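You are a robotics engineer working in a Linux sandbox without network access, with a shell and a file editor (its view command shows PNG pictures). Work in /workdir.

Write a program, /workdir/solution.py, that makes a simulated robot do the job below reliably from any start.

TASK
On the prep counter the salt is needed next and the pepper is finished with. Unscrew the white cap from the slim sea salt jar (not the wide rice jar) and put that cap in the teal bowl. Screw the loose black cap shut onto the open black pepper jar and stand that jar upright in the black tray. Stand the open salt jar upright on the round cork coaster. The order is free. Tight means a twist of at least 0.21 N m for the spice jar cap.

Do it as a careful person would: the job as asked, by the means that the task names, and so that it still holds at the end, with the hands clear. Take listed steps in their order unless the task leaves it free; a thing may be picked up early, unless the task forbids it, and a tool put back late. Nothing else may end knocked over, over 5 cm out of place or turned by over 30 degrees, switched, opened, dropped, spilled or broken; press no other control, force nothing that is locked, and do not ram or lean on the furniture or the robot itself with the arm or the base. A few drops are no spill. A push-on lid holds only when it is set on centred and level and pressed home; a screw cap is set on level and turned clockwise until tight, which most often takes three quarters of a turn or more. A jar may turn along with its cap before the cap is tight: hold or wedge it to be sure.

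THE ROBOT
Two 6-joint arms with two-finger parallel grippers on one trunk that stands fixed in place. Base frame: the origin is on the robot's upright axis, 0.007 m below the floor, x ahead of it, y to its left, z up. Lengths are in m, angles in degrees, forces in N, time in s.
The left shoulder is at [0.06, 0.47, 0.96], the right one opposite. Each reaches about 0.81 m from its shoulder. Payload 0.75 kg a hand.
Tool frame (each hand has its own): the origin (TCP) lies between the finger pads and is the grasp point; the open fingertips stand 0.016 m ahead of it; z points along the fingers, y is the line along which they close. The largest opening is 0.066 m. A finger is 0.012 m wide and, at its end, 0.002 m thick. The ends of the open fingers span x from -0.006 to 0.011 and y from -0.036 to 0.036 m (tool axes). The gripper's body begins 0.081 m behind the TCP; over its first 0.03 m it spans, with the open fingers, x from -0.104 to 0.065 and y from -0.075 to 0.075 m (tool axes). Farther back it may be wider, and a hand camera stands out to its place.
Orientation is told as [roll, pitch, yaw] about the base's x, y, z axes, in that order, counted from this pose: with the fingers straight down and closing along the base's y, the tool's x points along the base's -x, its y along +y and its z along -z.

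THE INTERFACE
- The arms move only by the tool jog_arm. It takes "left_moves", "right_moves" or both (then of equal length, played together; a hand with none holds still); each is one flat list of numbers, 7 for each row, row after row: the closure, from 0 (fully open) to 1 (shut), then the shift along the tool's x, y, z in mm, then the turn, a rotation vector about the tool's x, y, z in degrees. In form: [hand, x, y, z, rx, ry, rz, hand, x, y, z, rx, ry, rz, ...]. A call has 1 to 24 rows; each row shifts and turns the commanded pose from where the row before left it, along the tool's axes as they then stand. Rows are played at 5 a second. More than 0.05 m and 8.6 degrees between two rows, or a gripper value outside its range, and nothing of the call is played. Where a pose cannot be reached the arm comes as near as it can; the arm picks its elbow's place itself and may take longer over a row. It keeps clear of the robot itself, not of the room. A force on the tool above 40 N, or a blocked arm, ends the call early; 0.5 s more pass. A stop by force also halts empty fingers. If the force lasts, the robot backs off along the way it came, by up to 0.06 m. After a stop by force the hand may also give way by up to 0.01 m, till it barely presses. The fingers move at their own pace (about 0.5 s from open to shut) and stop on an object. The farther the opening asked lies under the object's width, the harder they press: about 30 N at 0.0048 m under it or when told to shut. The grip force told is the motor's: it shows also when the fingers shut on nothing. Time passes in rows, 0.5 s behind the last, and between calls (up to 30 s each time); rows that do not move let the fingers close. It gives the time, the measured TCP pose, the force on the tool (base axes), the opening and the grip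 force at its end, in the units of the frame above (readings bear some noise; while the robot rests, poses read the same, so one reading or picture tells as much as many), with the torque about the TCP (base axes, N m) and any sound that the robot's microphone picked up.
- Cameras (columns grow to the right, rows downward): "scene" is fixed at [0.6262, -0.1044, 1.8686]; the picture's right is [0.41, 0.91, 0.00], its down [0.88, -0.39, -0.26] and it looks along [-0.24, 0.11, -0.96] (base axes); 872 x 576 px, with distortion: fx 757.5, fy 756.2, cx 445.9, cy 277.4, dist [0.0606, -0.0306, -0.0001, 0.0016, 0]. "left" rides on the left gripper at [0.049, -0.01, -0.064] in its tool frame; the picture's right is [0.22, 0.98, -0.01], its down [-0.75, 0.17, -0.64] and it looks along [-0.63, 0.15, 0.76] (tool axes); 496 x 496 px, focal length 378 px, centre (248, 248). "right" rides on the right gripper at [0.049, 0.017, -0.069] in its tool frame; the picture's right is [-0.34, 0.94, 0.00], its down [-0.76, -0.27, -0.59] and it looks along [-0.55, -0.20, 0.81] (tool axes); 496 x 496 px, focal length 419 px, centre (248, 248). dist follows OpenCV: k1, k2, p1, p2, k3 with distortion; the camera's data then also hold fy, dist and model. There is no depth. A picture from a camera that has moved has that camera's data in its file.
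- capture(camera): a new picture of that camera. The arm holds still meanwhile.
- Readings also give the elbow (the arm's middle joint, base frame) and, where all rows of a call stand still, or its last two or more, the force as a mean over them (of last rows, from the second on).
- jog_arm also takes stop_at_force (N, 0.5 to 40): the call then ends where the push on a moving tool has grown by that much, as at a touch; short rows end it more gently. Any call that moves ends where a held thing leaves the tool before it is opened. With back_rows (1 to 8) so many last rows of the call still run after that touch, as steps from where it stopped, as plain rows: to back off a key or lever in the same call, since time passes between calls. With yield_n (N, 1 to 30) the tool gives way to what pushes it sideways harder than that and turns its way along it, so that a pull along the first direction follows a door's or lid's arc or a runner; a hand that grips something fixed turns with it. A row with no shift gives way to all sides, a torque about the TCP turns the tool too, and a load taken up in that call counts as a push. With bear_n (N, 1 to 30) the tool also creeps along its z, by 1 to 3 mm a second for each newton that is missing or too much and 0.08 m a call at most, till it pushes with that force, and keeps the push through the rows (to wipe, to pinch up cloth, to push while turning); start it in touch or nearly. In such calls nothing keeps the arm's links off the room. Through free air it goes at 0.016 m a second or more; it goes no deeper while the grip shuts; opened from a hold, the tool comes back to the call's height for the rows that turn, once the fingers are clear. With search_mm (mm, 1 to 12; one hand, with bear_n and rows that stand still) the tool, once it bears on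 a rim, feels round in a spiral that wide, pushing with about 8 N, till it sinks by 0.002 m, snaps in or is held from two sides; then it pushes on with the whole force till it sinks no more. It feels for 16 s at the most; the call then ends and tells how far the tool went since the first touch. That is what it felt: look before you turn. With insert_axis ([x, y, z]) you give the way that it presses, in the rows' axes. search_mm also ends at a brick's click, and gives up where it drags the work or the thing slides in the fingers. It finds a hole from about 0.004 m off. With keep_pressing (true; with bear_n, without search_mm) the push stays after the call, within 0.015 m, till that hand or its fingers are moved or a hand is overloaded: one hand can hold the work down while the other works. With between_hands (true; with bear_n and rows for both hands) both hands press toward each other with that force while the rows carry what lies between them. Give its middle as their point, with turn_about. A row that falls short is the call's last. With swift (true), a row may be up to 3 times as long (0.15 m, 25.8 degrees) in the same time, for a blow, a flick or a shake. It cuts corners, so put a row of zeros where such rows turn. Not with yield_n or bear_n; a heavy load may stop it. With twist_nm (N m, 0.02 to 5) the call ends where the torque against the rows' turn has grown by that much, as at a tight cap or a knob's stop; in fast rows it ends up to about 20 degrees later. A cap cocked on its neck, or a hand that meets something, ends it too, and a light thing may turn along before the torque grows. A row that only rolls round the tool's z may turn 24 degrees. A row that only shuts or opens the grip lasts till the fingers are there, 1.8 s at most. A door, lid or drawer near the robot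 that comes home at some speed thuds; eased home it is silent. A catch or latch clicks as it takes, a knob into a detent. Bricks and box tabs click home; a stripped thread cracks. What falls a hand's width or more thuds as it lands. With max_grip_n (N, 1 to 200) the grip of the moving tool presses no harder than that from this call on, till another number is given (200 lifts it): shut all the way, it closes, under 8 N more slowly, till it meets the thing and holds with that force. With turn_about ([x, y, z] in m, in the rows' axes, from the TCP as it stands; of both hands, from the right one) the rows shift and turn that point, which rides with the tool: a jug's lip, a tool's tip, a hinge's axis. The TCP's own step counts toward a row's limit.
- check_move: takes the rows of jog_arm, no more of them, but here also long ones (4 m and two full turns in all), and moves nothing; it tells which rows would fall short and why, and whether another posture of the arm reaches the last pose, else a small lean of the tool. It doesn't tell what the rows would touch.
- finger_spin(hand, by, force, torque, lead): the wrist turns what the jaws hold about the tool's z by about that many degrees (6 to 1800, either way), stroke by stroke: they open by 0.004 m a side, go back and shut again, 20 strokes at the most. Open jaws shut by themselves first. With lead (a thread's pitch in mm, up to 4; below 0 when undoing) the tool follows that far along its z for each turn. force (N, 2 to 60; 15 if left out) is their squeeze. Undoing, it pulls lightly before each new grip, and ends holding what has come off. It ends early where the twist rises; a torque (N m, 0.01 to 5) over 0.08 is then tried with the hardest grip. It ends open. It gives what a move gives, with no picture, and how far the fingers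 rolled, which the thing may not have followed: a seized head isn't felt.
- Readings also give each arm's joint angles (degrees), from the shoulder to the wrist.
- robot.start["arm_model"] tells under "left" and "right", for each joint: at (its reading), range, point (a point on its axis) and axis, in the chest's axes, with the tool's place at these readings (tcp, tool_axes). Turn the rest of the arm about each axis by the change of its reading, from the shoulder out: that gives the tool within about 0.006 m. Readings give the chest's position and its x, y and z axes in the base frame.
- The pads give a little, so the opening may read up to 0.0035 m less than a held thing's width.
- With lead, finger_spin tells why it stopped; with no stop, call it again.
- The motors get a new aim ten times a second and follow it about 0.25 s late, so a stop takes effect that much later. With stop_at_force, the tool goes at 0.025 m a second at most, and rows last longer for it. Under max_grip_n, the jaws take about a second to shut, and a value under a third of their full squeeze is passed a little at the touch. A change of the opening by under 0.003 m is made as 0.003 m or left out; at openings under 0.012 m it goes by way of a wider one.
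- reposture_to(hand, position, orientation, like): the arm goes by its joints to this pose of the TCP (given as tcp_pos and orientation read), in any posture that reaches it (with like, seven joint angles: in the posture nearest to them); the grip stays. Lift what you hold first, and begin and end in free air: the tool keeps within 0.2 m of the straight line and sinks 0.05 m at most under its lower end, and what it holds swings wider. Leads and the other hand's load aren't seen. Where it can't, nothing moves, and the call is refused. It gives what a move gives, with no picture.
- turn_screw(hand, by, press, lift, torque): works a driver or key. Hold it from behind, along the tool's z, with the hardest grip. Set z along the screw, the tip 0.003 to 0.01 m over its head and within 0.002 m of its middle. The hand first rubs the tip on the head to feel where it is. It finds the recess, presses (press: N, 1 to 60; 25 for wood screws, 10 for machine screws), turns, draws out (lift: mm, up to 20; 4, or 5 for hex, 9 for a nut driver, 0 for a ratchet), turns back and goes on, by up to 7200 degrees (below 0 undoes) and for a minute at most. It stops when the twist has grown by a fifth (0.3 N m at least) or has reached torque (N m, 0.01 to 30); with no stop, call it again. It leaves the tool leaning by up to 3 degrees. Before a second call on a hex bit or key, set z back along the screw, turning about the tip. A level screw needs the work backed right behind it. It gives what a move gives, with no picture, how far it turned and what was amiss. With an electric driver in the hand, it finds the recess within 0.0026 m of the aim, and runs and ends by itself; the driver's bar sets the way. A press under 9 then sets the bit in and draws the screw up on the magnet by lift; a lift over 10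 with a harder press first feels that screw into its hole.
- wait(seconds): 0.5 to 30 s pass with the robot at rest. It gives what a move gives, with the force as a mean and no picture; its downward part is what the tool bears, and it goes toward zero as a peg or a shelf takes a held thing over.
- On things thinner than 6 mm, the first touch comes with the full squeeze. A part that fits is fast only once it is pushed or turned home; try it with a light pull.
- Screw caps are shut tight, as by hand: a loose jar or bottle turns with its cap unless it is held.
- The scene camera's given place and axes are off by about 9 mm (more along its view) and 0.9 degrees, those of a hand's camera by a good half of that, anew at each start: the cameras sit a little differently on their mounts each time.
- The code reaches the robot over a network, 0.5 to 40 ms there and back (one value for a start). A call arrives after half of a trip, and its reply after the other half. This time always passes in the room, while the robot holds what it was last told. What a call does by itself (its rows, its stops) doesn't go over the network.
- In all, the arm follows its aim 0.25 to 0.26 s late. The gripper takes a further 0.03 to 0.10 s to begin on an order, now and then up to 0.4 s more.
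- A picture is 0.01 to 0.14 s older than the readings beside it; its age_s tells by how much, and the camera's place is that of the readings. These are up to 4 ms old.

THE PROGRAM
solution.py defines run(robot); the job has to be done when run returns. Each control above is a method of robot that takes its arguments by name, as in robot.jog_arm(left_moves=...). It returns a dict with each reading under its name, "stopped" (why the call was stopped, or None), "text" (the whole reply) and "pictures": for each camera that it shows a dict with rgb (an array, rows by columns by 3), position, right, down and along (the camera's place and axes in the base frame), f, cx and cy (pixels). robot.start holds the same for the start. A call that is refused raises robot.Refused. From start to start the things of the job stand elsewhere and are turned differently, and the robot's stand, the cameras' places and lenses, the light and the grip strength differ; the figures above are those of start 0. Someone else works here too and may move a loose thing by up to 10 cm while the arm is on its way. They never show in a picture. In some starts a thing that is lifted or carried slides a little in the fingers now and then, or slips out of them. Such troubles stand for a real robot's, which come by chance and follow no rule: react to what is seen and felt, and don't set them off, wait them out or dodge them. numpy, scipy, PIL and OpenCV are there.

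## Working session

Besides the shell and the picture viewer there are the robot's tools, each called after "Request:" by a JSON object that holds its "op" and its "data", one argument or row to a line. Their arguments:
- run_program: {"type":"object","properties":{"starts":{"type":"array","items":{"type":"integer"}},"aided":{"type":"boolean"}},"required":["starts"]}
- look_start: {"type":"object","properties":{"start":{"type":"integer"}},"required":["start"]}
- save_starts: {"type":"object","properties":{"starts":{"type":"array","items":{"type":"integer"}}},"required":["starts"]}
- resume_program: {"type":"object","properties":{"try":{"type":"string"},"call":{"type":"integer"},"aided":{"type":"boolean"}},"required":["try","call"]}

Start 0 reads:
t: 0.0
left_tcp_pos: [0.2997, 0.1888, 1.1472]
left_orientation: [0.4, 0.5, 0.0]
left_ft_force: [-0.5, 0.4, 0.0]
left_torque: [0.01, -0.03, 0.03]
left_width: 0.0659
left_gripper_force: 0.0
left_joint angles: [49.5, 5.3, 0.0, 66.5, 0.2, 108.9, 49.5]
left_elbow: [0.116, 0.4041, 1.2529]
right_tcp_pos: [0.268, -0.1114, 1.1454]
right_orientation: [-0.7, 0.4, 0.1]
right_ft_force: [0.5, 0.5, 0.7]
right_torque: [-0.02, 0.03, 0.05]
right_width: 0.0659
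right_gripper_force: 0.0
right_joint angles: [59.9, 15.9, 0.0, 51.9, 0.0, 113.0, 59.8]
right_elbow: [0.1298, -0.3489, 1.2322]
chest position: [-0.0, -0.0001, 0.9597]
chest axes: [[1.0, 0.0003, 0.0], [-0.0003, 1.0, 0.0], [0.0, 0.0, 1.0]]
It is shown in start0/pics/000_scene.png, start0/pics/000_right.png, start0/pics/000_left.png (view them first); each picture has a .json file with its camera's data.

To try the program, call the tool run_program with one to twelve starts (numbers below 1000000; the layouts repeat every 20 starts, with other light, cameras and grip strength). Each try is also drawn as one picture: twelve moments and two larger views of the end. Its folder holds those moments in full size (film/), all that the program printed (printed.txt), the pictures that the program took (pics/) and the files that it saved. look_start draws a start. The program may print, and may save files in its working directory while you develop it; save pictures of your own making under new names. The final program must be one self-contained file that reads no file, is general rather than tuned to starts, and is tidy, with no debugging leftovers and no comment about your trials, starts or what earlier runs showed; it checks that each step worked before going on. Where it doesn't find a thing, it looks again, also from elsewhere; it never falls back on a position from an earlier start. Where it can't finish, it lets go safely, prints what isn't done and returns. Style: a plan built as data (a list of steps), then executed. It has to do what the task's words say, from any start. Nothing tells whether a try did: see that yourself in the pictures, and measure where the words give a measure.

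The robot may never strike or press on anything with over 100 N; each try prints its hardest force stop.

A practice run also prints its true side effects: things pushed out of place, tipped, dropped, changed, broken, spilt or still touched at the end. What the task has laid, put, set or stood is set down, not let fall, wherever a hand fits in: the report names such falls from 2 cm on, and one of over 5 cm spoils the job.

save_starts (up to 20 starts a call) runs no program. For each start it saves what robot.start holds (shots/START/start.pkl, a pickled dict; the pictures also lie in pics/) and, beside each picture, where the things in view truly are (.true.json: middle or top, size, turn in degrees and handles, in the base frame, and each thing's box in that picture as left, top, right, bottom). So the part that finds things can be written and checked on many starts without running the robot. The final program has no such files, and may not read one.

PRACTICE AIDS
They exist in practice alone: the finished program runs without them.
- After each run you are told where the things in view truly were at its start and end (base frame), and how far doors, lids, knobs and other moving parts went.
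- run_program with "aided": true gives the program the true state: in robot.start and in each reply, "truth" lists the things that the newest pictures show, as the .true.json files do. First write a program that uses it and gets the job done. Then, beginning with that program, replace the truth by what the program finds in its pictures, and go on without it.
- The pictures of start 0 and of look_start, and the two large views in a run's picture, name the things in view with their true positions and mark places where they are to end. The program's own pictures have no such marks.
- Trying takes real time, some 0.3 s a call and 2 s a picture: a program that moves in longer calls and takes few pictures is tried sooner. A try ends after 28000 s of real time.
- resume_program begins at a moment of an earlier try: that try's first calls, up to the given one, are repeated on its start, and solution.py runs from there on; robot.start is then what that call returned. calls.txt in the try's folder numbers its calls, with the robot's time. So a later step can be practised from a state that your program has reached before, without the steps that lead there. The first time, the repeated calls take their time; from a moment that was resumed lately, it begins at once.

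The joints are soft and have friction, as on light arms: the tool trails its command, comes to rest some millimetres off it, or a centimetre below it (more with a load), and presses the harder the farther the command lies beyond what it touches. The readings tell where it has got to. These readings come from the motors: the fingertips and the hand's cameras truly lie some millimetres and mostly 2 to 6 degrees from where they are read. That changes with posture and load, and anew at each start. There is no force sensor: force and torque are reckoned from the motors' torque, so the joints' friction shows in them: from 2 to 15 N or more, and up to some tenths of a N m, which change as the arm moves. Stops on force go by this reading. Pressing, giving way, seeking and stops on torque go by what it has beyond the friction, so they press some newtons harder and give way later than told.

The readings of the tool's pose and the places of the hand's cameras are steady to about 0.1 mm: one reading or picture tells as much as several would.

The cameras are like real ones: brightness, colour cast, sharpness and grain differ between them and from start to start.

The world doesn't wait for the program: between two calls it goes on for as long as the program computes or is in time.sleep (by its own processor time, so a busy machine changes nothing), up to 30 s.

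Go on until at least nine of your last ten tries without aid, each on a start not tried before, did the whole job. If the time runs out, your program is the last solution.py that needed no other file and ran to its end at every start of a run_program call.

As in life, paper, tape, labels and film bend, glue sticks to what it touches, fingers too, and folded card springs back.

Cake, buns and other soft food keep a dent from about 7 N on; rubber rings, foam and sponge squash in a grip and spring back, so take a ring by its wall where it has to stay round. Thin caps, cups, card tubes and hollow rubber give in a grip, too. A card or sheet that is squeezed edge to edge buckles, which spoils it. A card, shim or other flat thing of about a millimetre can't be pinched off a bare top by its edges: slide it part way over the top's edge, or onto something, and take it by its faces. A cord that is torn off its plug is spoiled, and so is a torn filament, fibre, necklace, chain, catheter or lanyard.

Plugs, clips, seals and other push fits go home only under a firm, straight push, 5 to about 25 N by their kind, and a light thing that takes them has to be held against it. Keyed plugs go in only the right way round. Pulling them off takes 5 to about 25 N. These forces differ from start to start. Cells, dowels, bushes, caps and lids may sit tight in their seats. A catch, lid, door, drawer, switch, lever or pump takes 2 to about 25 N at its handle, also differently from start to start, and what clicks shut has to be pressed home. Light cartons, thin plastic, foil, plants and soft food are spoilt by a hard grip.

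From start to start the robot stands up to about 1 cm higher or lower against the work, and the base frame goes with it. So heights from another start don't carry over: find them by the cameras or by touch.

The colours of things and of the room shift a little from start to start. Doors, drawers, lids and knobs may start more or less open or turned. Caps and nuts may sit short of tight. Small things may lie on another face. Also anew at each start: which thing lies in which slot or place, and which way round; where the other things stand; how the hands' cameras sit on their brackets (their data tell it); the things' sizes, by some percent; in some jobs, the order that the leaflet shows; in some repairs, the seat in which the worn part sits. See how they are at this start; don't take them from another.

```bash
cd /workdir; ls -laR . | head -50; for f in start0/pics/*.json; do echo $f; cat $f; echo; done; nproc; python3 -c "import cv2, numpy, scipy; print(cv2.__version__, numpy.__version__, scipy.__version__)"; pip list 2>/dev/null
```

```text
.:
total 16
drwxr-xr-x  4 agent agent 4096 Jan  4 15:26 .
drwxr-xr-x 22 root  root  4096 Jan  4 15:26 ..
drwxr-xr-x  2 agent agent 4096 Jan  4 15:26 pics
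drwxr-xr-x  3 agent agent 4096 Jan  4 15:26 start0

./pics:
total 8
drwxr-xr-x 2 agent agent 4096 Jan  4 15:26 .
drwxr-xr-x 4 agent agent 4096 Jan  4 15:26 ..

./start0:
total 12
drwxr-xr-x 3 agent agent 4096 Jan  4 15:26 .
drwxr-xr-x 4 agent agent 4096 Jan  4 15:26 ..
drwxr-xr-x 2 agent agent 4096 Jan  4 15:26 pics

./start0/pics:
total 1540
drwxr-xr-x 2 agent agent   4096 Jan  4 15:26 .
drwxr-xr-x 3 agent agent   4096 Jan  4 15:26 ..
-rw-r--r-- 1 agent agent    198 Jan  1  1970 000_left.json
-rw-r--r-- 1 agent agent 372652 Jan  1  1970 000_left.png
-rw-r--r-- 1 agent agent    201 Jan  1  1970 000_right.json
-rw-r--r-- 1 agent agent 381955 Jan  1  1970 000_right.png
-rw-r--r-- 1 agent agent    277 Jan  1  1970 000_scene.json
-rw-r--r-- 1 agent agent 795104 Jan  1  1970 000_scene.png
start0/pics/000_left.json
{"position": [0.2518, 0.1772, 1.2105], "right": [-0.2207, 0.9753, 0.0149], "down": [0.7518, 0.1603, 0.6397], "along": [0.6214, 0.1523, -0.7685], "f": 377.6, "cx": 248.0, "cy": 248.0, "age_s": 0.052}
start0/pics/000_right.json
{"position": [0.2201, -0.0944, 1.2143], "right": [0.3343, 0.9424, -0.0131], "down": [0.7665, -0.2638, 0.5855], "along": [0.5484, -0.2057, -0.8106], "f": 419.3, "cx": 248.0, "cy": 248.0, "age_s": 0.043}
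start0/pics/000_scene.json
{"position": [0.6262, -0.1044, 1.8686], "right": [0.4088, 0.9126, 0.0], "down": [0.8804, -0.3944, -0.2633], "along": [-0.2403, 0.1076, -0.9647], "f": 757.5, "cx": 445.9, "cy": 277.4, "fy": 756.2, "dist": [0.0606, -0.0306, -0.0001, 0.0016, 0], "model": "radial", "age_s": 0.027}
2
4.12.0 2.3.5 1.16.1
```

View /workdir/start0/pics/000_scene.png

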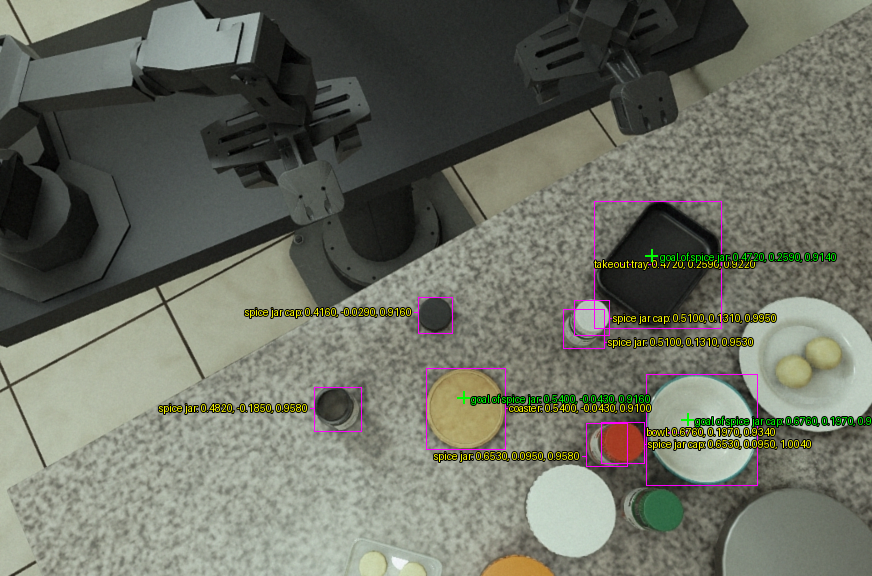

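View /workdir/start0/pics/000_right.png

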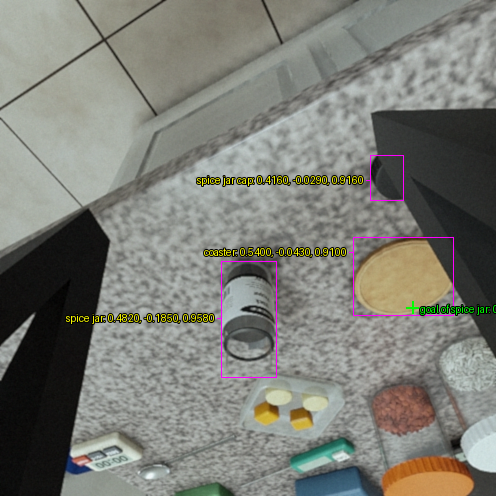

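View /workdir/start0/pics/000_left.png

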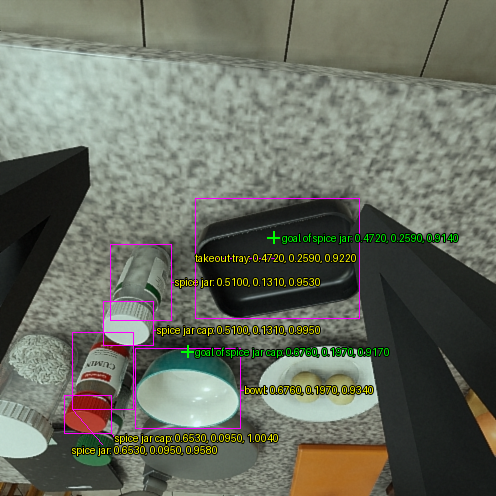

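Request:
{"op": "save_starts", "data": {
  "starts": [0,1,2,3,4,5,6,7,8,9,10,11,12,13,14,15,16,17,18,19]
}}

```text
shots/0: start.pkl, pics/000_scene.true.json, pics/000_right.true.json, pics/000_left.true.json
shots/1: start.pkl, pics/000_scene.true.json, pics/000_right.true.json, pics/000_left.true.json
shots/2: start.pkl, pics/000_scene.true.json, pics/000_right.true.json, pics/000_left.true.json
shots/3: start.pkl, pics/000_scene.true.json, pics/000_right.true.json, pics/000_left.true.json
shots/4: start.pkl, pics/000_scene.true.json, pics/000_right.true.json, pics/000_left.true.json
shots/5: start.pkl, pics/000_scene.true.json, pics/000_right.true.json, pics/000_left.true.json
shots/6: start.pkl, pics/000_scene.true.json, pics/000_right.true.json, pics/000_left.true.json
shots/7: start.pkl, pics/000_scene.true.json, pics/000_right.true.json, pics/000_left.true.json
shots/8: start.pkl, pics/000_scene.true.json, pics/000_right.true.json, pics/000_left.true.json
shots/9: start.pkl, pics/000_scene.true.json, pics/000_right.true.json, pics/000_left.true.json
shots/10: start.pkl, pics/000_scene.true.json, pics/000_right.true.json, pics/000_left.true.json
shots/11: start.pkl, pics/000_scene.true.json, pics/000_right.true.json, pics/000_left.true.json
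shots/12: start.pkl, pics/000_scene.true.json, pics/000_right.true.json, pics/000_left.true.json
shots/13: start.pkl, pics/000_scene.true.json, pics/000_right.true.json, pics/000_left.true.json
shots/14: start.pkl, pics/000_scene.true.json, pics/000_right.true.json, pics/000_left.true.json
shots/15: start.pkl, pics/000_scene.true.json, pics/000_right.true.json, pics/000_left.true.json
shots/16: start.pkl, pics/000_scene.true.json, pics/000_right.true.json, pics/000_left.true.json
shots/17: start.pkl, pics/000_scene.true.json, pics/000_right.true.json, pics/000_left.true.json
shots/18: start.pkl, pics/000_scene.true.json, pics/000_right.true.json, pics/000_left.true.json
shots/19: start.pkl, pics/000_scene.true.json, pics/000_right.true.json, pics/000_left.true.json
```

```bash
cd /workdir; ls shots/0 shots/0/pics; cat shots/0/pics/000_scene.true.json; echo; python3 -c "
import pickle
s=pickle.load(open('shots/0/start.pkl','rb'))
for k,v in s.items():
    if k=='pictures':
        for c,p in v.items(): print(c,{a:(b if a!='rgb' else b.shape) for a,b in p.items()})
    else: print(k,':',v)
"
```

```text
shots/0:
pics
start.pkl

shots/0/pics:
000_left.json
000_left.png
000_left.true.json
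000_right.json
000_right.png
000_right.true.json
000_scene.json
000_scene.png
000_scene.true.json
{"time_s": 0.0, "things": [{"name": "spice jar", "centre": [0.51, 0.131, 0.953], "size": [0.042, 0.042, 0.093], "yaw": 100.0, "tilt": 0, "foot_top_z": [0.907, 1.0], "box": [563, 309, 604, 348]}, {"name": "spice jar cap", "centre": [0.51, 0.131, 0.995], "size": [0.039, 0.039, 0.016], "yaw": 100.0, "tilt": 0, "foot_top_z": [0.987, 1.003], "box": [574, 300, 609, 335]}, {"name": "bowl", "centre": [0.676, 0.197, 0.934], "size": [0.127, 0.124, 0.055], "yaw": -68.0, "tilt": 0, "foot_top_z": [0.907, 0.961], "box": [646, 374, 757, 485]}, {"name": "spice jar", "centre": [0.482, -0.185, 0.958], "size": [0.046, 0.046, 0.103], "yaw": -142.0, "tilt": 0, "foot_top_z": [0.907, 1.01], "box": [314, 387, 361, 431]}, {"name": "takeout tray", "centre": [0.472, 0.259, 0.922], "size": [0.15, 0.11, 0.03], "yaw": 117.0, "tilt": 0, "foot_top_z": [0.907, 0.937], "box": [594, 201, 721, 328]}, {"name": "coaster", "centre": [0.54, -0.043, 0.91], "size": [0.099, 0.099, 0.007], "yaw": -91.0, "tilt": 0, "foot_top_z": [0.907, 0.913], "box": [426, 368, 505, 449]}, {"name": "spice jar cap", "centre": [0.416, -0.029, 0.916], "size": [0.042, 0.042, 0.018], "yaw": -142.0, "tilt": 0, "foot_top_z": [0.907, 0.925], "box": [418, 297, 452, 333]}, {"name": "spice jar cap", "centre": [0.653, 0.095, 1.004], "size": [0.042, 0.042, 0.018], "yaw": -83.0, "tilt": 0, "foot_top_z": [0.995, 1.013], "box": [601, 422, 644, 463]}, {"name": "spice jar", "centre": [0.653, 0.095, 0.958], "size": [0.046, 0.046, 0.103], "yaw": -83.0, "tilt": 0, "foot_top_z": [0.907, 1.01], "box": [586, 423, 627, 466]}]}
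stopped : None
text : t: 0.0
left_tcp_pos: [0.2997, 0.1888, 1.1472]
left_orientation: [0.4, 0.5, 0.0]
left_ft_force: [-0.5, 0.4, 0.0]
left_torque: [0.01, -0.03, 0.03]
left_width: 0.0659
left_gripper_force: 0.0
left_joint angles: [49.5, 5.3, 0.0, 66.5, 0.2, 108.9, 49.5]
left_elbow: [0.116, 0.4041, 1.2529]
right_tcp_pos: [0.268, -0.1114, 1.1454]
right_orientation: [-0.7, 0.4, 0.1]
right_ft_force: [0.5, 0.5, 0.7]
right_torque: [-0.02, 0.03, 0.05]
right_width: 0.0659
right_gripper_force: 0.0
right_joint angles: [59.9, 15.9, 0.0, 51.9, 0.0, 113.0, 59.8]
right_elbow: [0.1298, -0.3489, 1.2322]
chest position: [-0.0, -0.0001, 0.9597]
chest axes: [[1.0, 0.0003, 0.0], [-0.0003, 1.0, 0.0], [0.0, 0.0, 1.0]]
t : 0.0
left_tcp_pos : [0.2997, 0.1888, 1.1472]
left_orientation : [0.4, 0.5, 0.0]
left_ft_force : [-0.5, 0.4, 0.0]
left_torque : [0.01, -0.03, 0.03]
left_width : 0.0659
left_gripper_force : 0.0
left_joint angles : [49.5, 5.3, 0.0, 66.5, 0.2, 108.9, 49.5]
left_elbow : [0.116, 0.4041, 1.2529]
right_tcp_pos : [0.268, -0.1114, 1.1454]
right_orientation : [-0.7, 0.4, 0.1]
right_ft_force : [0.5, 0.5, 0.7]
right_torque : [-0.02, 0.03, 0.05]
right_width : 0.0659
right_gripper_force : 0.0
right_joint angles : [59.9, 15.9, 0.0, 51.9, 0.0, 113.0, 59.8]
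right_elbow : [0.1298, -0.3489, 1.2322]
chest position : [-0.0, -0.0001, 0.9597]
chest axes : [[1.0, 0.0003, 0.0], [-0.0003, 1.0, 0.0], [0.0, 0.0, 1.0]]
scene {'position': array([ 0.6262, -0.1044,  1.8686]), 'right': array([0.4088, 0.9126, 0.    ]), 'down': array([ 0.8804, -0.3944, -0.2633]), 'along': array([-0.2403,  0.1076, -0.9647]), 'f': 757.5, 'cx': 445.9, 'cy': 277.4, 'fy': 756.2, 'dist': array([ 0.0606, -0.0306, -0.0001,  0.0016,  0.    ]), 'model': 'radial', 'age_s': 0.027, 'rgb': (576, 872, 3)}
right {'position': array([ 0.2201, -0.0944,  1.2143]), 'right': array([ 0.3343,  0.9424, -0.0131]), 'down': array([ 0.7665, -0.2638,  0.5855]), 'along': array([ 0.5484, -0.2057, -0.8106]), 'f': 419.3, 'cx': 248.0, 'cy': 248.0, 'age_s': 0.043, 'rgb': (496, 496, 3)}
left {'position': array([0.2518, 0.1772, 1.2105]), 'right': array([-0.2207,  0.9753,  0.0149]), 'down': array([0.7518, 0.1603, 0.6397]), 'along': array([ 0.6214,  0.1523, -0.7685]), 'f': 377.6, 'cx': 248.0, 'cy': 248.0, 'age_s': 0.052, 'rgb': (496, 496, 3)}
arm_model : {'left': {'at': [49.49, 5.29, 0.0, 66.49, 0.15, 108.88, 49.47], 'range': [[-175.0, 175.0], [-104.0, 70.0], [0.0, 0.0], [2.0, 178.0], [-175.0, 175.0], [-105.0, 126.0], [-175.0, 175.0]], 'point': [[0.06, 0.47, -0.048], [0.06, 0.47, 0.0], [0.06, 0.47, 0.0], [0.1165, 0.4039, 0.2932], [0.2399, 0.2594, 0.3558], [0.3016, 0.1872, 0.387], [0.3006, 0.188, 0.2823]], 'axis': [[0.0, 0.0, -1.0], [0.7603, 0.6495, 0.0], [0.0, 0.0, 0.0], [0.7603, 0.6495, 0.0], [-0.617, 0.7222, -0.3127], [0.7609, 0.6489, -0.0025], [0.0093, -0.0071, 0.9999]], 'slides': [False, False, False, False, False, False, False], 'tcp': [0.2998, 0.1886, 0.1873], 'tool_axes': [[-1.0, 0.0004, 0.0085], [0.0005, 1.0, 0.0071], [-0.0085, 0.0071, -0.9999]]}, 'right': {'at': [59.9, 15.92, 0.0, 51.93,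 0.01, 112.97, 59.75], 'range': [[-175.0, 175.0], [-104.0, 70.0], [0.0, 0.0], [2.0, 178.0], [-175.0, 175.0], [-105.0, 126.0], [-175.0, 175.0]], 'point': [[0.06, -0.47, -0.0481], [0.06, -0.47, 0.0], [0.06, -0.47, 0.0], [0.13, -0.3493, 0.2722], [0.2229, -0.189, 0.3476], [0.2693, -0.1089, 0.3853], [0.2686, -0.1102, 0.2805]], 'axis': [[0.0, 0.0, 1.0], [-0.8652, 0.5015, 0.0], [0.0, 0.0, 0.0], [-0.8652, 0.5015, 0.0], [0.4645, 0.8013, 0.3771], [-0.8652, 0.5015, 0.0001], [-0.0073, -0.0123, -0.9999]], 'slides': [False, False, False, False, False, False, False], 'tcp': [0.268, -0.1113, 0.1856], 'tool_axes': [[-1.0, -0.0018, 0.0065], [-0.0019, 0.9999, -0.0123], [-0.0065, -0.0123, -0.9999]]}}
```

```bash
cd /workdir; mkdir -p view; python3 -c "
import pickle,cv2,numpy as np
for g in range(4):
    ims=[]
    for i in range(g*6,min(g*6+6,20)):
        s=pickle.load(open(f'shots/{i}/start.pkl','rb'))
        im=np.ascontiguousarray(s['pictures']['scene']['rgb'][:,:,::-1])
        cv2.putText(im,str(i),(10,30),0,1,(0,0,255),2)
        ims.append(im)
    while len(ims)%2: ims.append(ims[0]*0)
    cv2.imwrite(f'view/sc{g}.png',np.vstack([np.hstack(ims[j:j+2]) for j in range(0,len(ims),2)]))
"
```

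```text
(no output)
```

View /workdir/view/sc0.png

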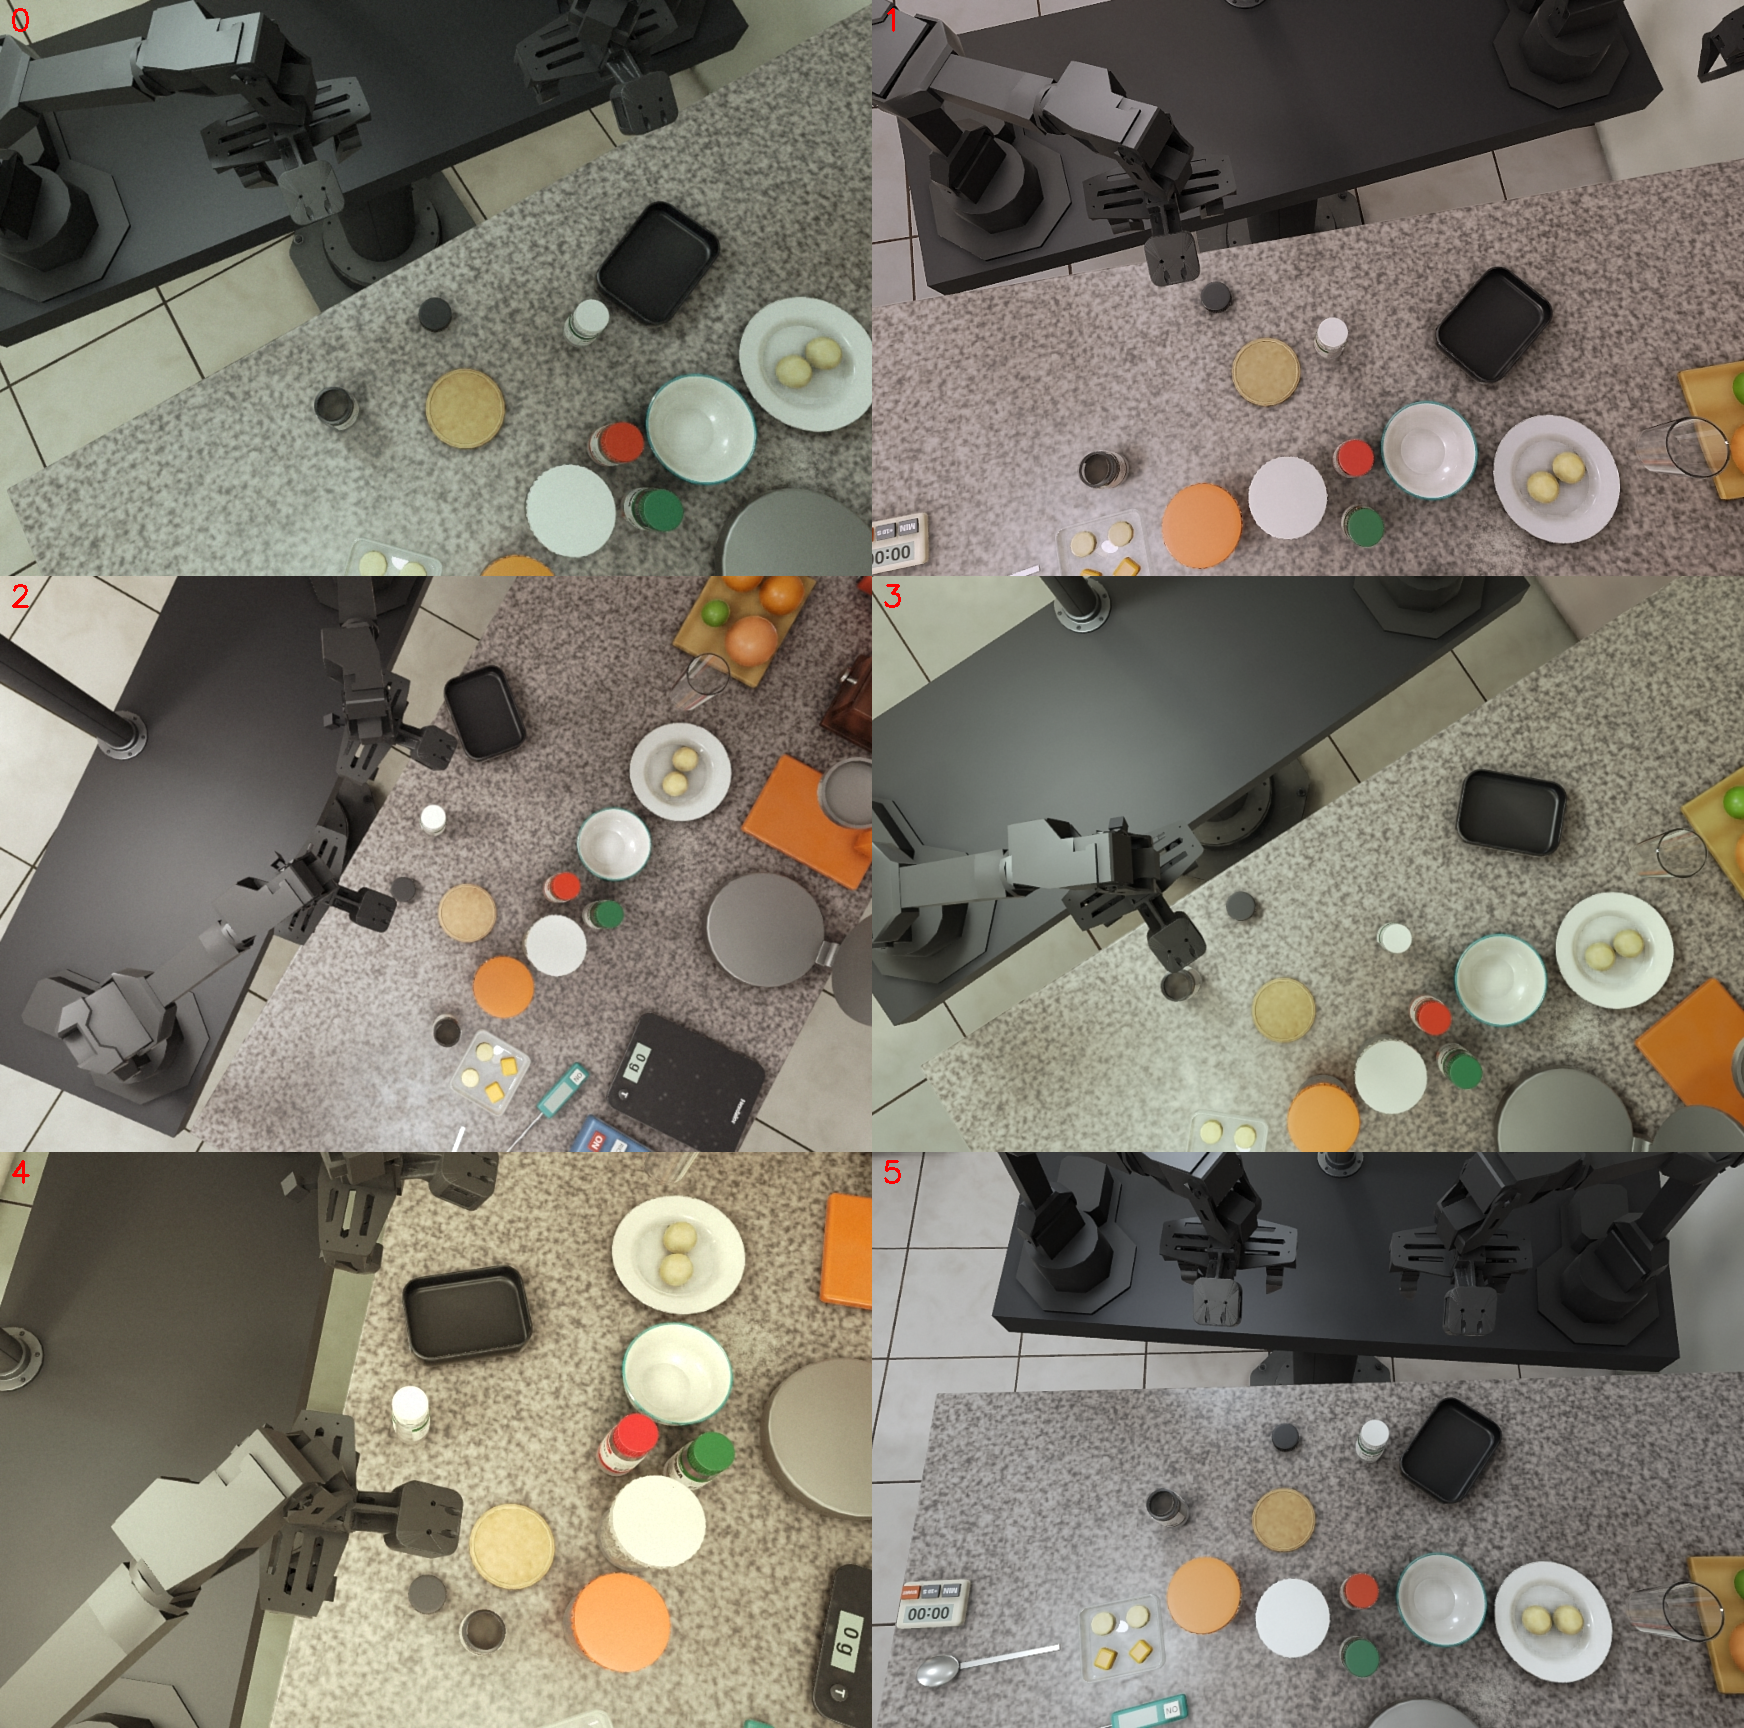

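View /workdir/view/sc1.png

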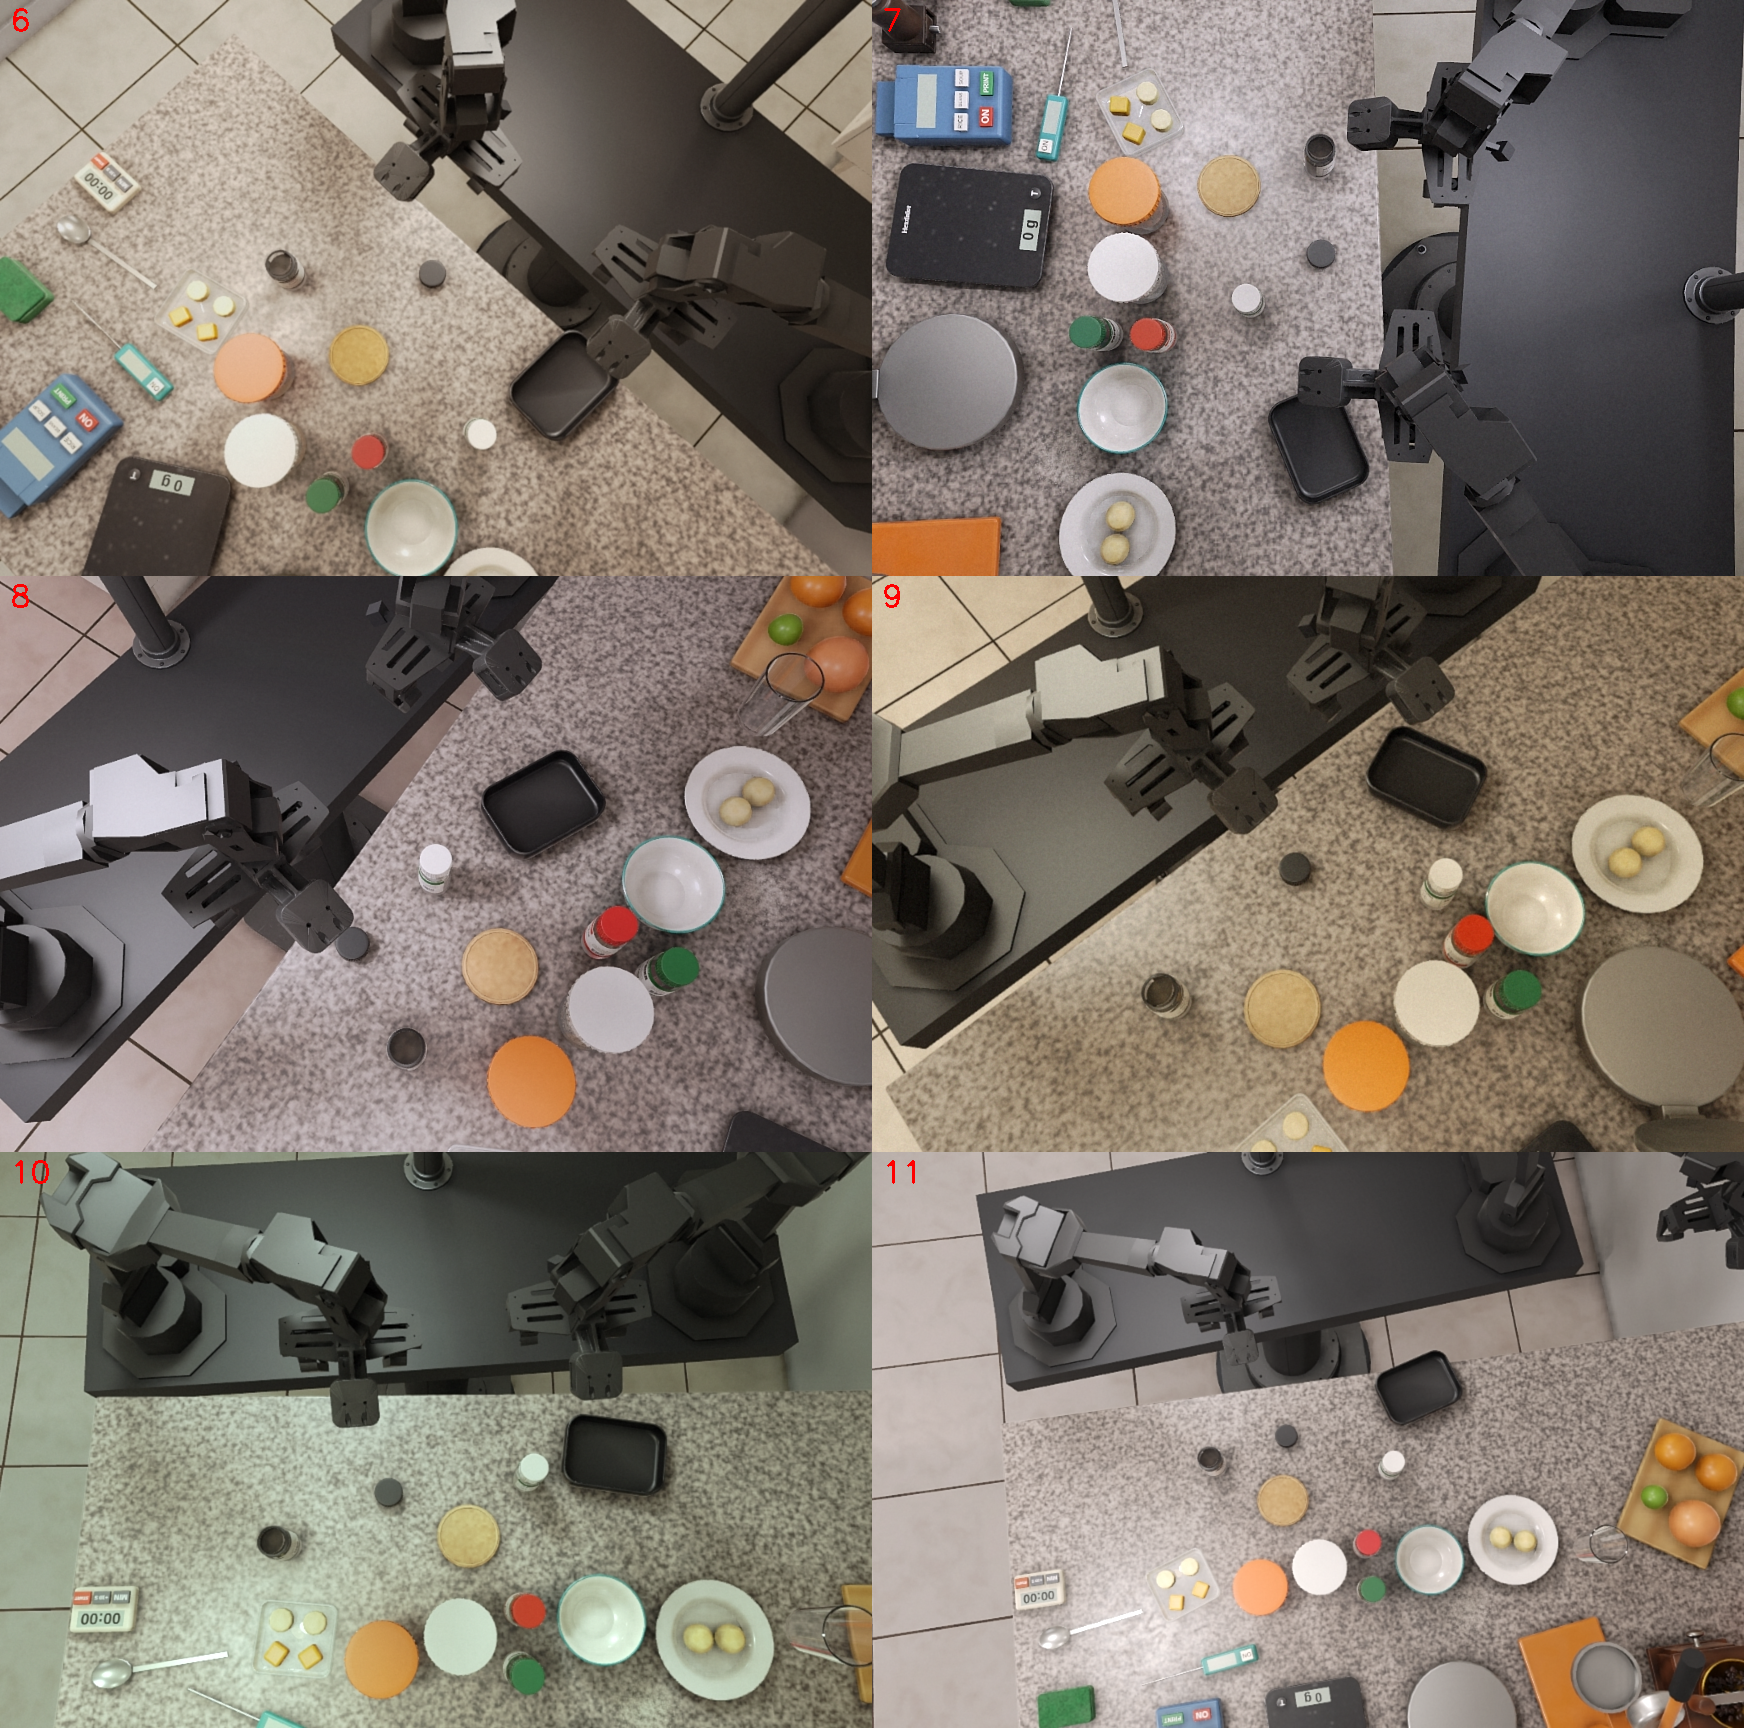

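```bash
cd /workdir; python3 -c "
import json,pickle
for i in range(20):
    s=pickle.load(open(f'shots/{i}/start.pkl','rb'))
    print('---',i,s['left_tcp_pos'],s['right_tcp_pos'],s['pictures']['scene']['position'],s['pictures']['scene']['rgb'].shape, s['pictures']['left']['f'],s['pictures']['right']['f'])
    t=json.load(open(f'shots/{i}/pics/000_scene.true.json'))['things']
    print(' | '.join(f\"{x['name'][-4:]} {x['centre'][0]:.2f},{x['centre'][1]:.2f} {x['size'][0]*1000:.0f}x{x['size'][2]*1000:.0f}\"+(f\" tilt{x['tilt']}\" if x['tilt'] else '') for x in t), t[0]['foot_top_z'][0])
"
```

```text
--- 0 [0.2997, 0.1888, 1.1472] [0.268, -0.1114, 1.1454] [ 0.6262 -0.1044  1.8686] (576, 872, 3) 377.6 419.3
 jar 0.51,0.13 42x93 |  cap 0.51,0.13 39x16 | bowl 0.68,0.20 127x55 |  jar 0.48,-0.18 46x103 | tray 0.47,0.26 150x30 | ster 0.54,-0.04 99x7 |  cap 0.42,-0.03 42x18 |  cap 0.65,0.10 42x18 |  jar 0.65,0.10 46x103 0.907
--- 1 [0.3004, 0.4704, 1.1569] [0.2907, -0.2042, 1.1442] [ 0.6075 -0.1647  1.9445] (576, 872, 3) 348.8 382.2
 jar 0.45,-0.05 42x93 |  cap 0.45,-0.05 39x16 | bowl 0.62,0.03 123x53 |  jar 0.53,-0.38 46x103 | tray 0.48,0.18 150x30 | ster 0.46,-0.15 96x7 |  cap 0.34,-0.19 42x18 |  lid 0.62,-0.16 93x16 |  lid 0.63,-0.27 93x16 |  cap 0.60,-0.07 42x18 |  jar 0.62,-0.16 80x110 |  jar 0.60,-0.07 46x103 |  jar 0.63,-0.27 80x110 | half 0.66,0.48 51x26 | iece 0.61,-0.38 31x17 |  cap 0.68,-0.08 42x18 0.905
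--- 2 [0.2678, 0.1121, 1.1399] [0.2712, -0.1043, 1.14] [ 0.4364 -0.0945  2.2423] (576, 872, 3) 354.7 411.2
 jar 0.37,0.07 42x93 |  cap 0.37,0.07 39x16 | bowl 0.66,0.15 121x52 |  jar 0.53,-0.24 46x103 | tray 0.38,0.27 150x30 | ster 0.49,-0.05 100x7 |  cap 0.37,-0.06 42x18 |  lid 0.58,-0.14 93x16 |  jar 0.58,-0.14 80x110 |  cap 0.61,0.04 42x18 |  lid 0.63,-0.05 93x16 |  jar 0.61,0.04 46x103 |  jar 0.63,-0.05 80x110 | iece 0.60,-0.25 30x17 | iece 0.60,-0.30 30x17 0.903
--- 3 [0.247, 0.6628, 1.1378] [0.2646, -0.1199, 1.1417] [0.4169 0.0124 2.0195] (576, 872, 3) 350.9 401.5
 jar 0.50,0.09 42x93 |  cap 0.50,0.09 39x16 | bowl 0.63,0.17 127x55 |  jar 0.38,-0.19 46x103 | tray 0.45,0.33 150x30 | ster 0.49,-0.10 93x7 |  cap 0.34,-0.07 42x18 |  lid 0.64,-0.13 93x16 |  lid 0.64,-0.03 93x16 | iece 0.57,-0.28 31x18 |  jar 0.64,-0.13 80x110 |  cap 0.61,0.07 42x18 | iece 0.61,-0.25 31x18 |  jar 0.64,-0.03 80x110 |  jar 0.61,0.07 46x103 | tray 0.61,-0.28 110x25 0.903
--- 4 [0.2799, 0.0788, 1.148] [0.2885, -0.2072, 1.1489] [ 0.3934 -0.2989  1.8166] (576, 872, 3) 377.0 378.1
 jar 0.34,-0.04 42x93 |  cap 0.34,-0.04 39x16 | bowl 0.63,0.06 125x54 |  jar 0.45,-0.26 46x103 | tray 0.38,0.11 150x30 | ster 0.47,-0.16 98x7 |  cap 0.38,-0.23 42x18 |  lid 0.58,-0.23 93x16 |  jar 0.58,-0.23 80x110 |  cap 0.58,-0.04 42x18 |  lid 0.61,-0.13 93x16 | iece 0.54,-0.37 32x19 |  jar 0.58,-0.04 46x103 |  jar 0.61,-0.13 80x110 | iece 0.58,-0.35 26x19 | tray 0.57,-0.39 110x25 0.909
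--- 5 [0.2581, 0.1339, 1.1377] [0.2621, -0.1243, 1.1377] [ 0.6496 -0.0192  1.799 ] (576, 872, 3) 404.9 396.8
 jar 0.40,0.07 42x93 |  cap 0.40,0.07 39x16 | bowl 0.61,0.17 122x52 |  jar 0.52,-0.22 46x103 | tray 0.40,0.19 150x30 | ster 0.52,-0.05 96x6 |  cap 0.39,-0.06 42x18 |  cap 0.61,0.06 42x18 |  lid 0.63,-0.14 93x16 |  jar 0.61,0.06 46x103 |  jar 0.63,-0.14 80x110 |  lid 0.65,-0.03 93x16 |  jar 0.65,-0.03 80x110 0.9
--- 6 [0.2768, 0.0888, 1.1364] [0.3006, -0.1871, 1.1382] [0.5459 0.0105 1.8432] (576, 872, 3) 350.6 434.6
 jar 0.50,0.08 42x93 |  cap 0.50,0.08 39x16 | bowl 0.66,0.10 127x55 |  jar 0.54,-0.29 46x103 | tray 0.36,0.12 150x30 | ster 0.55,-0.13 93x7 |  cap 0.38,-0.14 42x18 |  lid 0.67,-0.21 93x16 |  cap 0.63,-0.01 42x18 |  jar 0.67,-0.21 80x110 |  jar 0.63,-0.01 46x103 | iece 0.64,-0.33 32x18 |  lid 0.72,-0.11 93x16 0.897
--- 7 [0.3087, 0.1754, 1.1352] [0.2778, -0.0822, 1.1345] [0.4117 0.166  1.9113] (576, 872, 3) 426.9 427.3
 jar 0.51,0.09 42x93 |  cap 0.51,0.09 39x16 | bowl 0.67,0.25 123x53 |  jar 0.42,-0.14 46x103 | tray 0.39,0.28 150x30 | ster 0.56,-0.09 96x7 |  cap 0.41,0.00 42x18 |  cap 0.63,0.15 42x18 |  jar 0.63,0.15 46x103 |  lid 0.67,0.06 93x16 |  lid 0.69,-0.04 93x16 |  jar 0.67,0.06 80x110 |  cap 0.71,0.15 42x18 |  jar 0.69,-0.04 80x110 0.897
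--- 8 [0.2816, 0.0704, 1.1443] [0.2957, -0.1948, 1.1453] [ 0.5445 -0.2502  1.8089] (576, 872, 3) 387.9 375.8
 jar 0.39,-0.04 42x93 |  cap 0.39,-0.04 39x16 | bowl 0.63,0.14 127x54 |  jar 0.50,-0.23 46x103 | tray 0.43,0.13 150x30 | ster 0.52,-0.07 98x7 |  cap 0.36,-0.17 42x18 |  cap 0.60,0.03 42x18 |  lid 0.63,-0.17 93x16 |  jar 0.60,0.03 46x103 |  jar 0.63,-0.17 80x110 |  lid 0.65,-0.06 93x16 | iece 0.64,-0.29 34x19 |  jar 0.65,-0.06 80x110 |  cap 0.68,0.04 42x18 | iece 0.68,-0.27 26x19 0.904
--- 9 [0.2831, 0.0673, 1.1278] [0.2639, -0.1212, 1.1285] [ 0.5958 -0.2282  1.8108] (576, 872, 3) 379.3 352.3
 jar 0.49,0.06 42x93 |  cap 0.49,0.06 39x16 | bowl 0.58,0.13 121x52 |  jar 0.38,-0.29 46x103 | tray 0.35,0.16 150x30 | ster 0.47,-0.19 97x7 |  cap 0.34,-0.06 42x18 |  cap 0.56,0.03 42x18 |  jar 0.56,0.03 46x103 |  lid 0.59,-0.06 93x16 |  lid 0.59,-0.17 93x16 |  cap 0.64,0.03 42x18 |  jar 0.59,-0.06 80x110 |  jar 0.59,-0.17 80x110 |  jar 0.64,0.03 46x103 | iece 0.59,-0.27 31x17 0.891
--- 10 [0.2579, 0.1334, 1.1364] [0.2669, -0.1152, 1.1358] [ 0.546  -0.0491  1.8667] (576, 872, 3) 357.9 414.2
 jar 0.39,0.11 42x93 |  cap 0.39,0.11 39x16 | bowl 0.60,0.18 121x52 |  jar 0.46,-0.26 46x103 | tray 0.36,0.24 150x30 | ster 0.47,0.01 94x7 |  cap 0.40,-0.10 42x18 |  cap 0.58,0.08 42x18 |  lid 0.60,-0.01 93x16 |  lid 0.62,-0.12 93x16 |  jar 0.58,0.08 46x103 | iece 0.58,-0.22 34x18 |  jar 0.60,-0.01 80x110 | iece 0.57,-0.26 34x18 |  jar 0.62,-0.12 80x110 | tray 0.60,-0.24 110x25 0.9
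--- 11 [0.2587, 0.6513, 1.1307] [0.2634, -0.1214, 1.1357] [ 0.7082 -0.0926  2.3338] (576, 872, 3) 354.6 365.3
 jar 0.52,0.10 42x93 |  cap 0.52,0.10 39x16 | bowl 0.70,0.12 123x53 |  jar 0.44,-0.22 46x103 | tray 0.38,0.19 150x30 | ster 0.54,-0.11 96x7 |  cap 0.42,-0.08 42x18 | half 0.60,0.63 71x35 |  cap 0.65,0.02 42x18 |  lid 0.68,-0.07 93x16 | half 0.66,0.69 71x35 0.898
--- 12 [0.2567, 0.1362, 1.1402] [0.2734, -0.0969, 1.1402] [0.3417 0.0059 1.8797] (576, 872, 3) 359.8 387.6
 jar 0.41,0.07 42x93 |  cap 0.41,0.07 39x16 | bowl 0.69,0.18 126x54 |  jar 0.48,-0.15 46x103 | tray 0.52,0.27 150x30 | ster 0.53,0.04 98x7 |  cap 0.43,-0.03 42x18 |  lid 0.65,-0.02 93x16 |  jar 0.65,-0.02 80x110 |  lid 0.69,-0.12 93x16 |  cap 0.68,0.08 42x18 0.901
--- 13 [0.2737, 0.0974, 1.1473] [0.2756, -0.0914, 1.1462] [ 0.4034 -0.1007  1.8458] (576, 872, 3) 422.8 405.4
 jar 0.35,0.09 42x93 |  cap 0.35,0.09 39x16 | bowl 0.61,0.13 123x53 |  jar 0.50,-0.19 46x103 | tray 0.38,0.23 150x30 | ster 0.50,-0.10 99x7 |  cap 0.39,-0.15 42x18 |  cap 0.60,0.02 42x18 |  lid 0.62,-0.07 93x16 |  jar 0.60,0.02 46x103 |  jar 0.62,-0.07 80x110 |  lid 0.66,-0.17 93x16 | iece 0.55,-0.33 32x17 | iece 0.58,-0.29 32x17 |  cap 0.68,0.01 42x18 |  jar 0.66,-0.17 80x110 0.909
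--- 14 [0.3, 0.4698, 1.158] [0.273, -0.2262, 1.1357] [ 0.3464 -0.1224  2.2789] (576, 872, 3) 412.1 385.7
 jar 0.36,-0.02 42x93 |  cap 0.36,-0.02 39x16 | bowl 0.64,0.09 120x52 |  jar 0.44,-0.31 46x103 | tray 0.42,0.11 150x30 | ster 0.46,-0.10 100x7 |  cap 0.40,-0.19 42x18 |  lid 0.60,-0.21 93x16 |  lid 0.61,-0.10 93x16 |  jar 0.60,-0.21 80x110 |  cap 0.59,-0.01 42x18 | iece 0.60,-0.31 30x17 |  jar 0.61,-0.10 80x110 | lass 0.64,0.39 67x95 | iece 0.59,-0.36 30x17 | half 0.64,0.53 54x23 0.898
--- 15 [0.2669, 0.1155, 1.1313] [0.2577, -0.1338, 1.1323] [0.2609 0.0789 1.8949] (576, 872, 3) 360.3 382.7
 jar 0.43,-0.02 42x93 |  cap 0.43,-0.02 39x16 | bowl 0.71,0.13 125x54 |  jar 0.43,-0.18 46x103 | tray 0.48,0.30 150x30 | ster 0.53,-0.07 99x7 |  cap 0.37,-0.11 42x18 |  cap 0.62,0.04 42x18 |  lid 0.64,-0.16 93x16 |  jar 0.62,0.04 46x103 |  lid 0.66,-0.05 93x16 |  jar 0.64,-0.16 80x110 0.892
--- 16 [0.3969, 0.4693, 1.1352] [0.3086, -0.1757, 1.139] [ 0.6619 -0.0407  1.8836] (576, 872, 3) 406.5 412.9
 jar 0.53,-0.09 42x93 |  cap 0.53,-0.09 39x16 | bowl 0.61,0.09 127x55 |  jar 0.47,-0.30 46x103 | tray 0.38,0.21 150x30 | ster 0.37,-0.08 99x7 |  cap 0.32,-0.17 42x18 | half 0.58,0.53 54x25 | half 0.58,0.61 68x36 | lass 0.64,0.39 70x97 | oard 0.62,0.55 203x13 | half 0.66,0.51 85x43 |  lid 0.62,-0.22 93x16 |  lid 0.62,-0.12 93x16 |  cap 0.59,-0.03 42x18 | half 0.66,0.61 68x36 0.9
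--- 17 [0.2531, 0.6577, 1.142] [0.2777, -0.086, 1.1477] [ 0.7046 -0.0517  1.9797] (576, 872, 3) 420.8 368.6
 jar 0.43,0.13 42x93 |  cap 0.43,0.13 39x16 | bowl 0.68,0.13 123x53 |  jar 0.47,-0.25 46x103 | tray 0.38,0.27 150x30 | ster 0.50,-0.10 99x7 |  cap 0.36,-0.10 42x18 |  cap 0.62,0.03 42x18 |  lid 0.64,-0.17 93x16 |  lid 0.65,-0.06 93x16 |  jar 0.62,0.03 46x103 |  jar 0.64,-0.17 80x110 |  jar 0.65,-0.06 80x110 | half 0.62,0.65 68x38 0.91
--- 18 [0.2999, 0.4704, 1.1578] [0.2823, -0.2152, 1.1374] [ 2.9410e-01 -2.0000e-04  1.9642e+00] (576, 872, 3) 361.4 388.3
 jar 0.38,-0.06 42x93 |  cap 0.38,-0.06 39x16 | bowl 0.64,0.04 123x53 |  jar 0.38,-0.35 46x103 | tray 0.40,0.21 150x30 | ster 0.47,-0.15 94x7 |  cap 0.38,-0.25 42x18 |  lid 0.63,-0.16 93x16 |  cap 0.60,-0.07 42x18 |  jar 0.63,-0.16 80x110 | iece 0.56,-0.38 34x19 |  jar 0.60,-0.07 46x103 |  lid 0.66,-0.26 93x16 | lass 0.63,0.34 76x106 | iece 0.60,-0.36 24x21 | half 0.64,0.48 48x27 0.898
--- 19 [0.3965, 0.4693, 1.1373] [0.2845, -0.2117, 1.1411] [ 0.4604 -0.0304  1.9405] (576, 872, 3) 369.5 349.3
 jar 0.38,-0.03 42x93 |  cap 0.38,-0.03 39x16 | bowl 0.59,0.11 127x55 |  jar 0.49,-0.32 46x103 | tray 0.34,0.10 150x30 | ster 0.52,-0.17 98x7 |  cap 0.34,-0.19 42x18 | half 0.55,0.55 47x26 | lass 0.61,0.41 76x106 | half 0.55,0.64 73x36 | half 0.64,0.54 78x38 | oard 0.60,0.58 232x12 | half 0.63,0.64 73x36 |  lid 0.63,-0.19 93x16 |  cap 0.59,-0.00 42x18 |  jar 0.63,-0.19 80x110 0.901
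```

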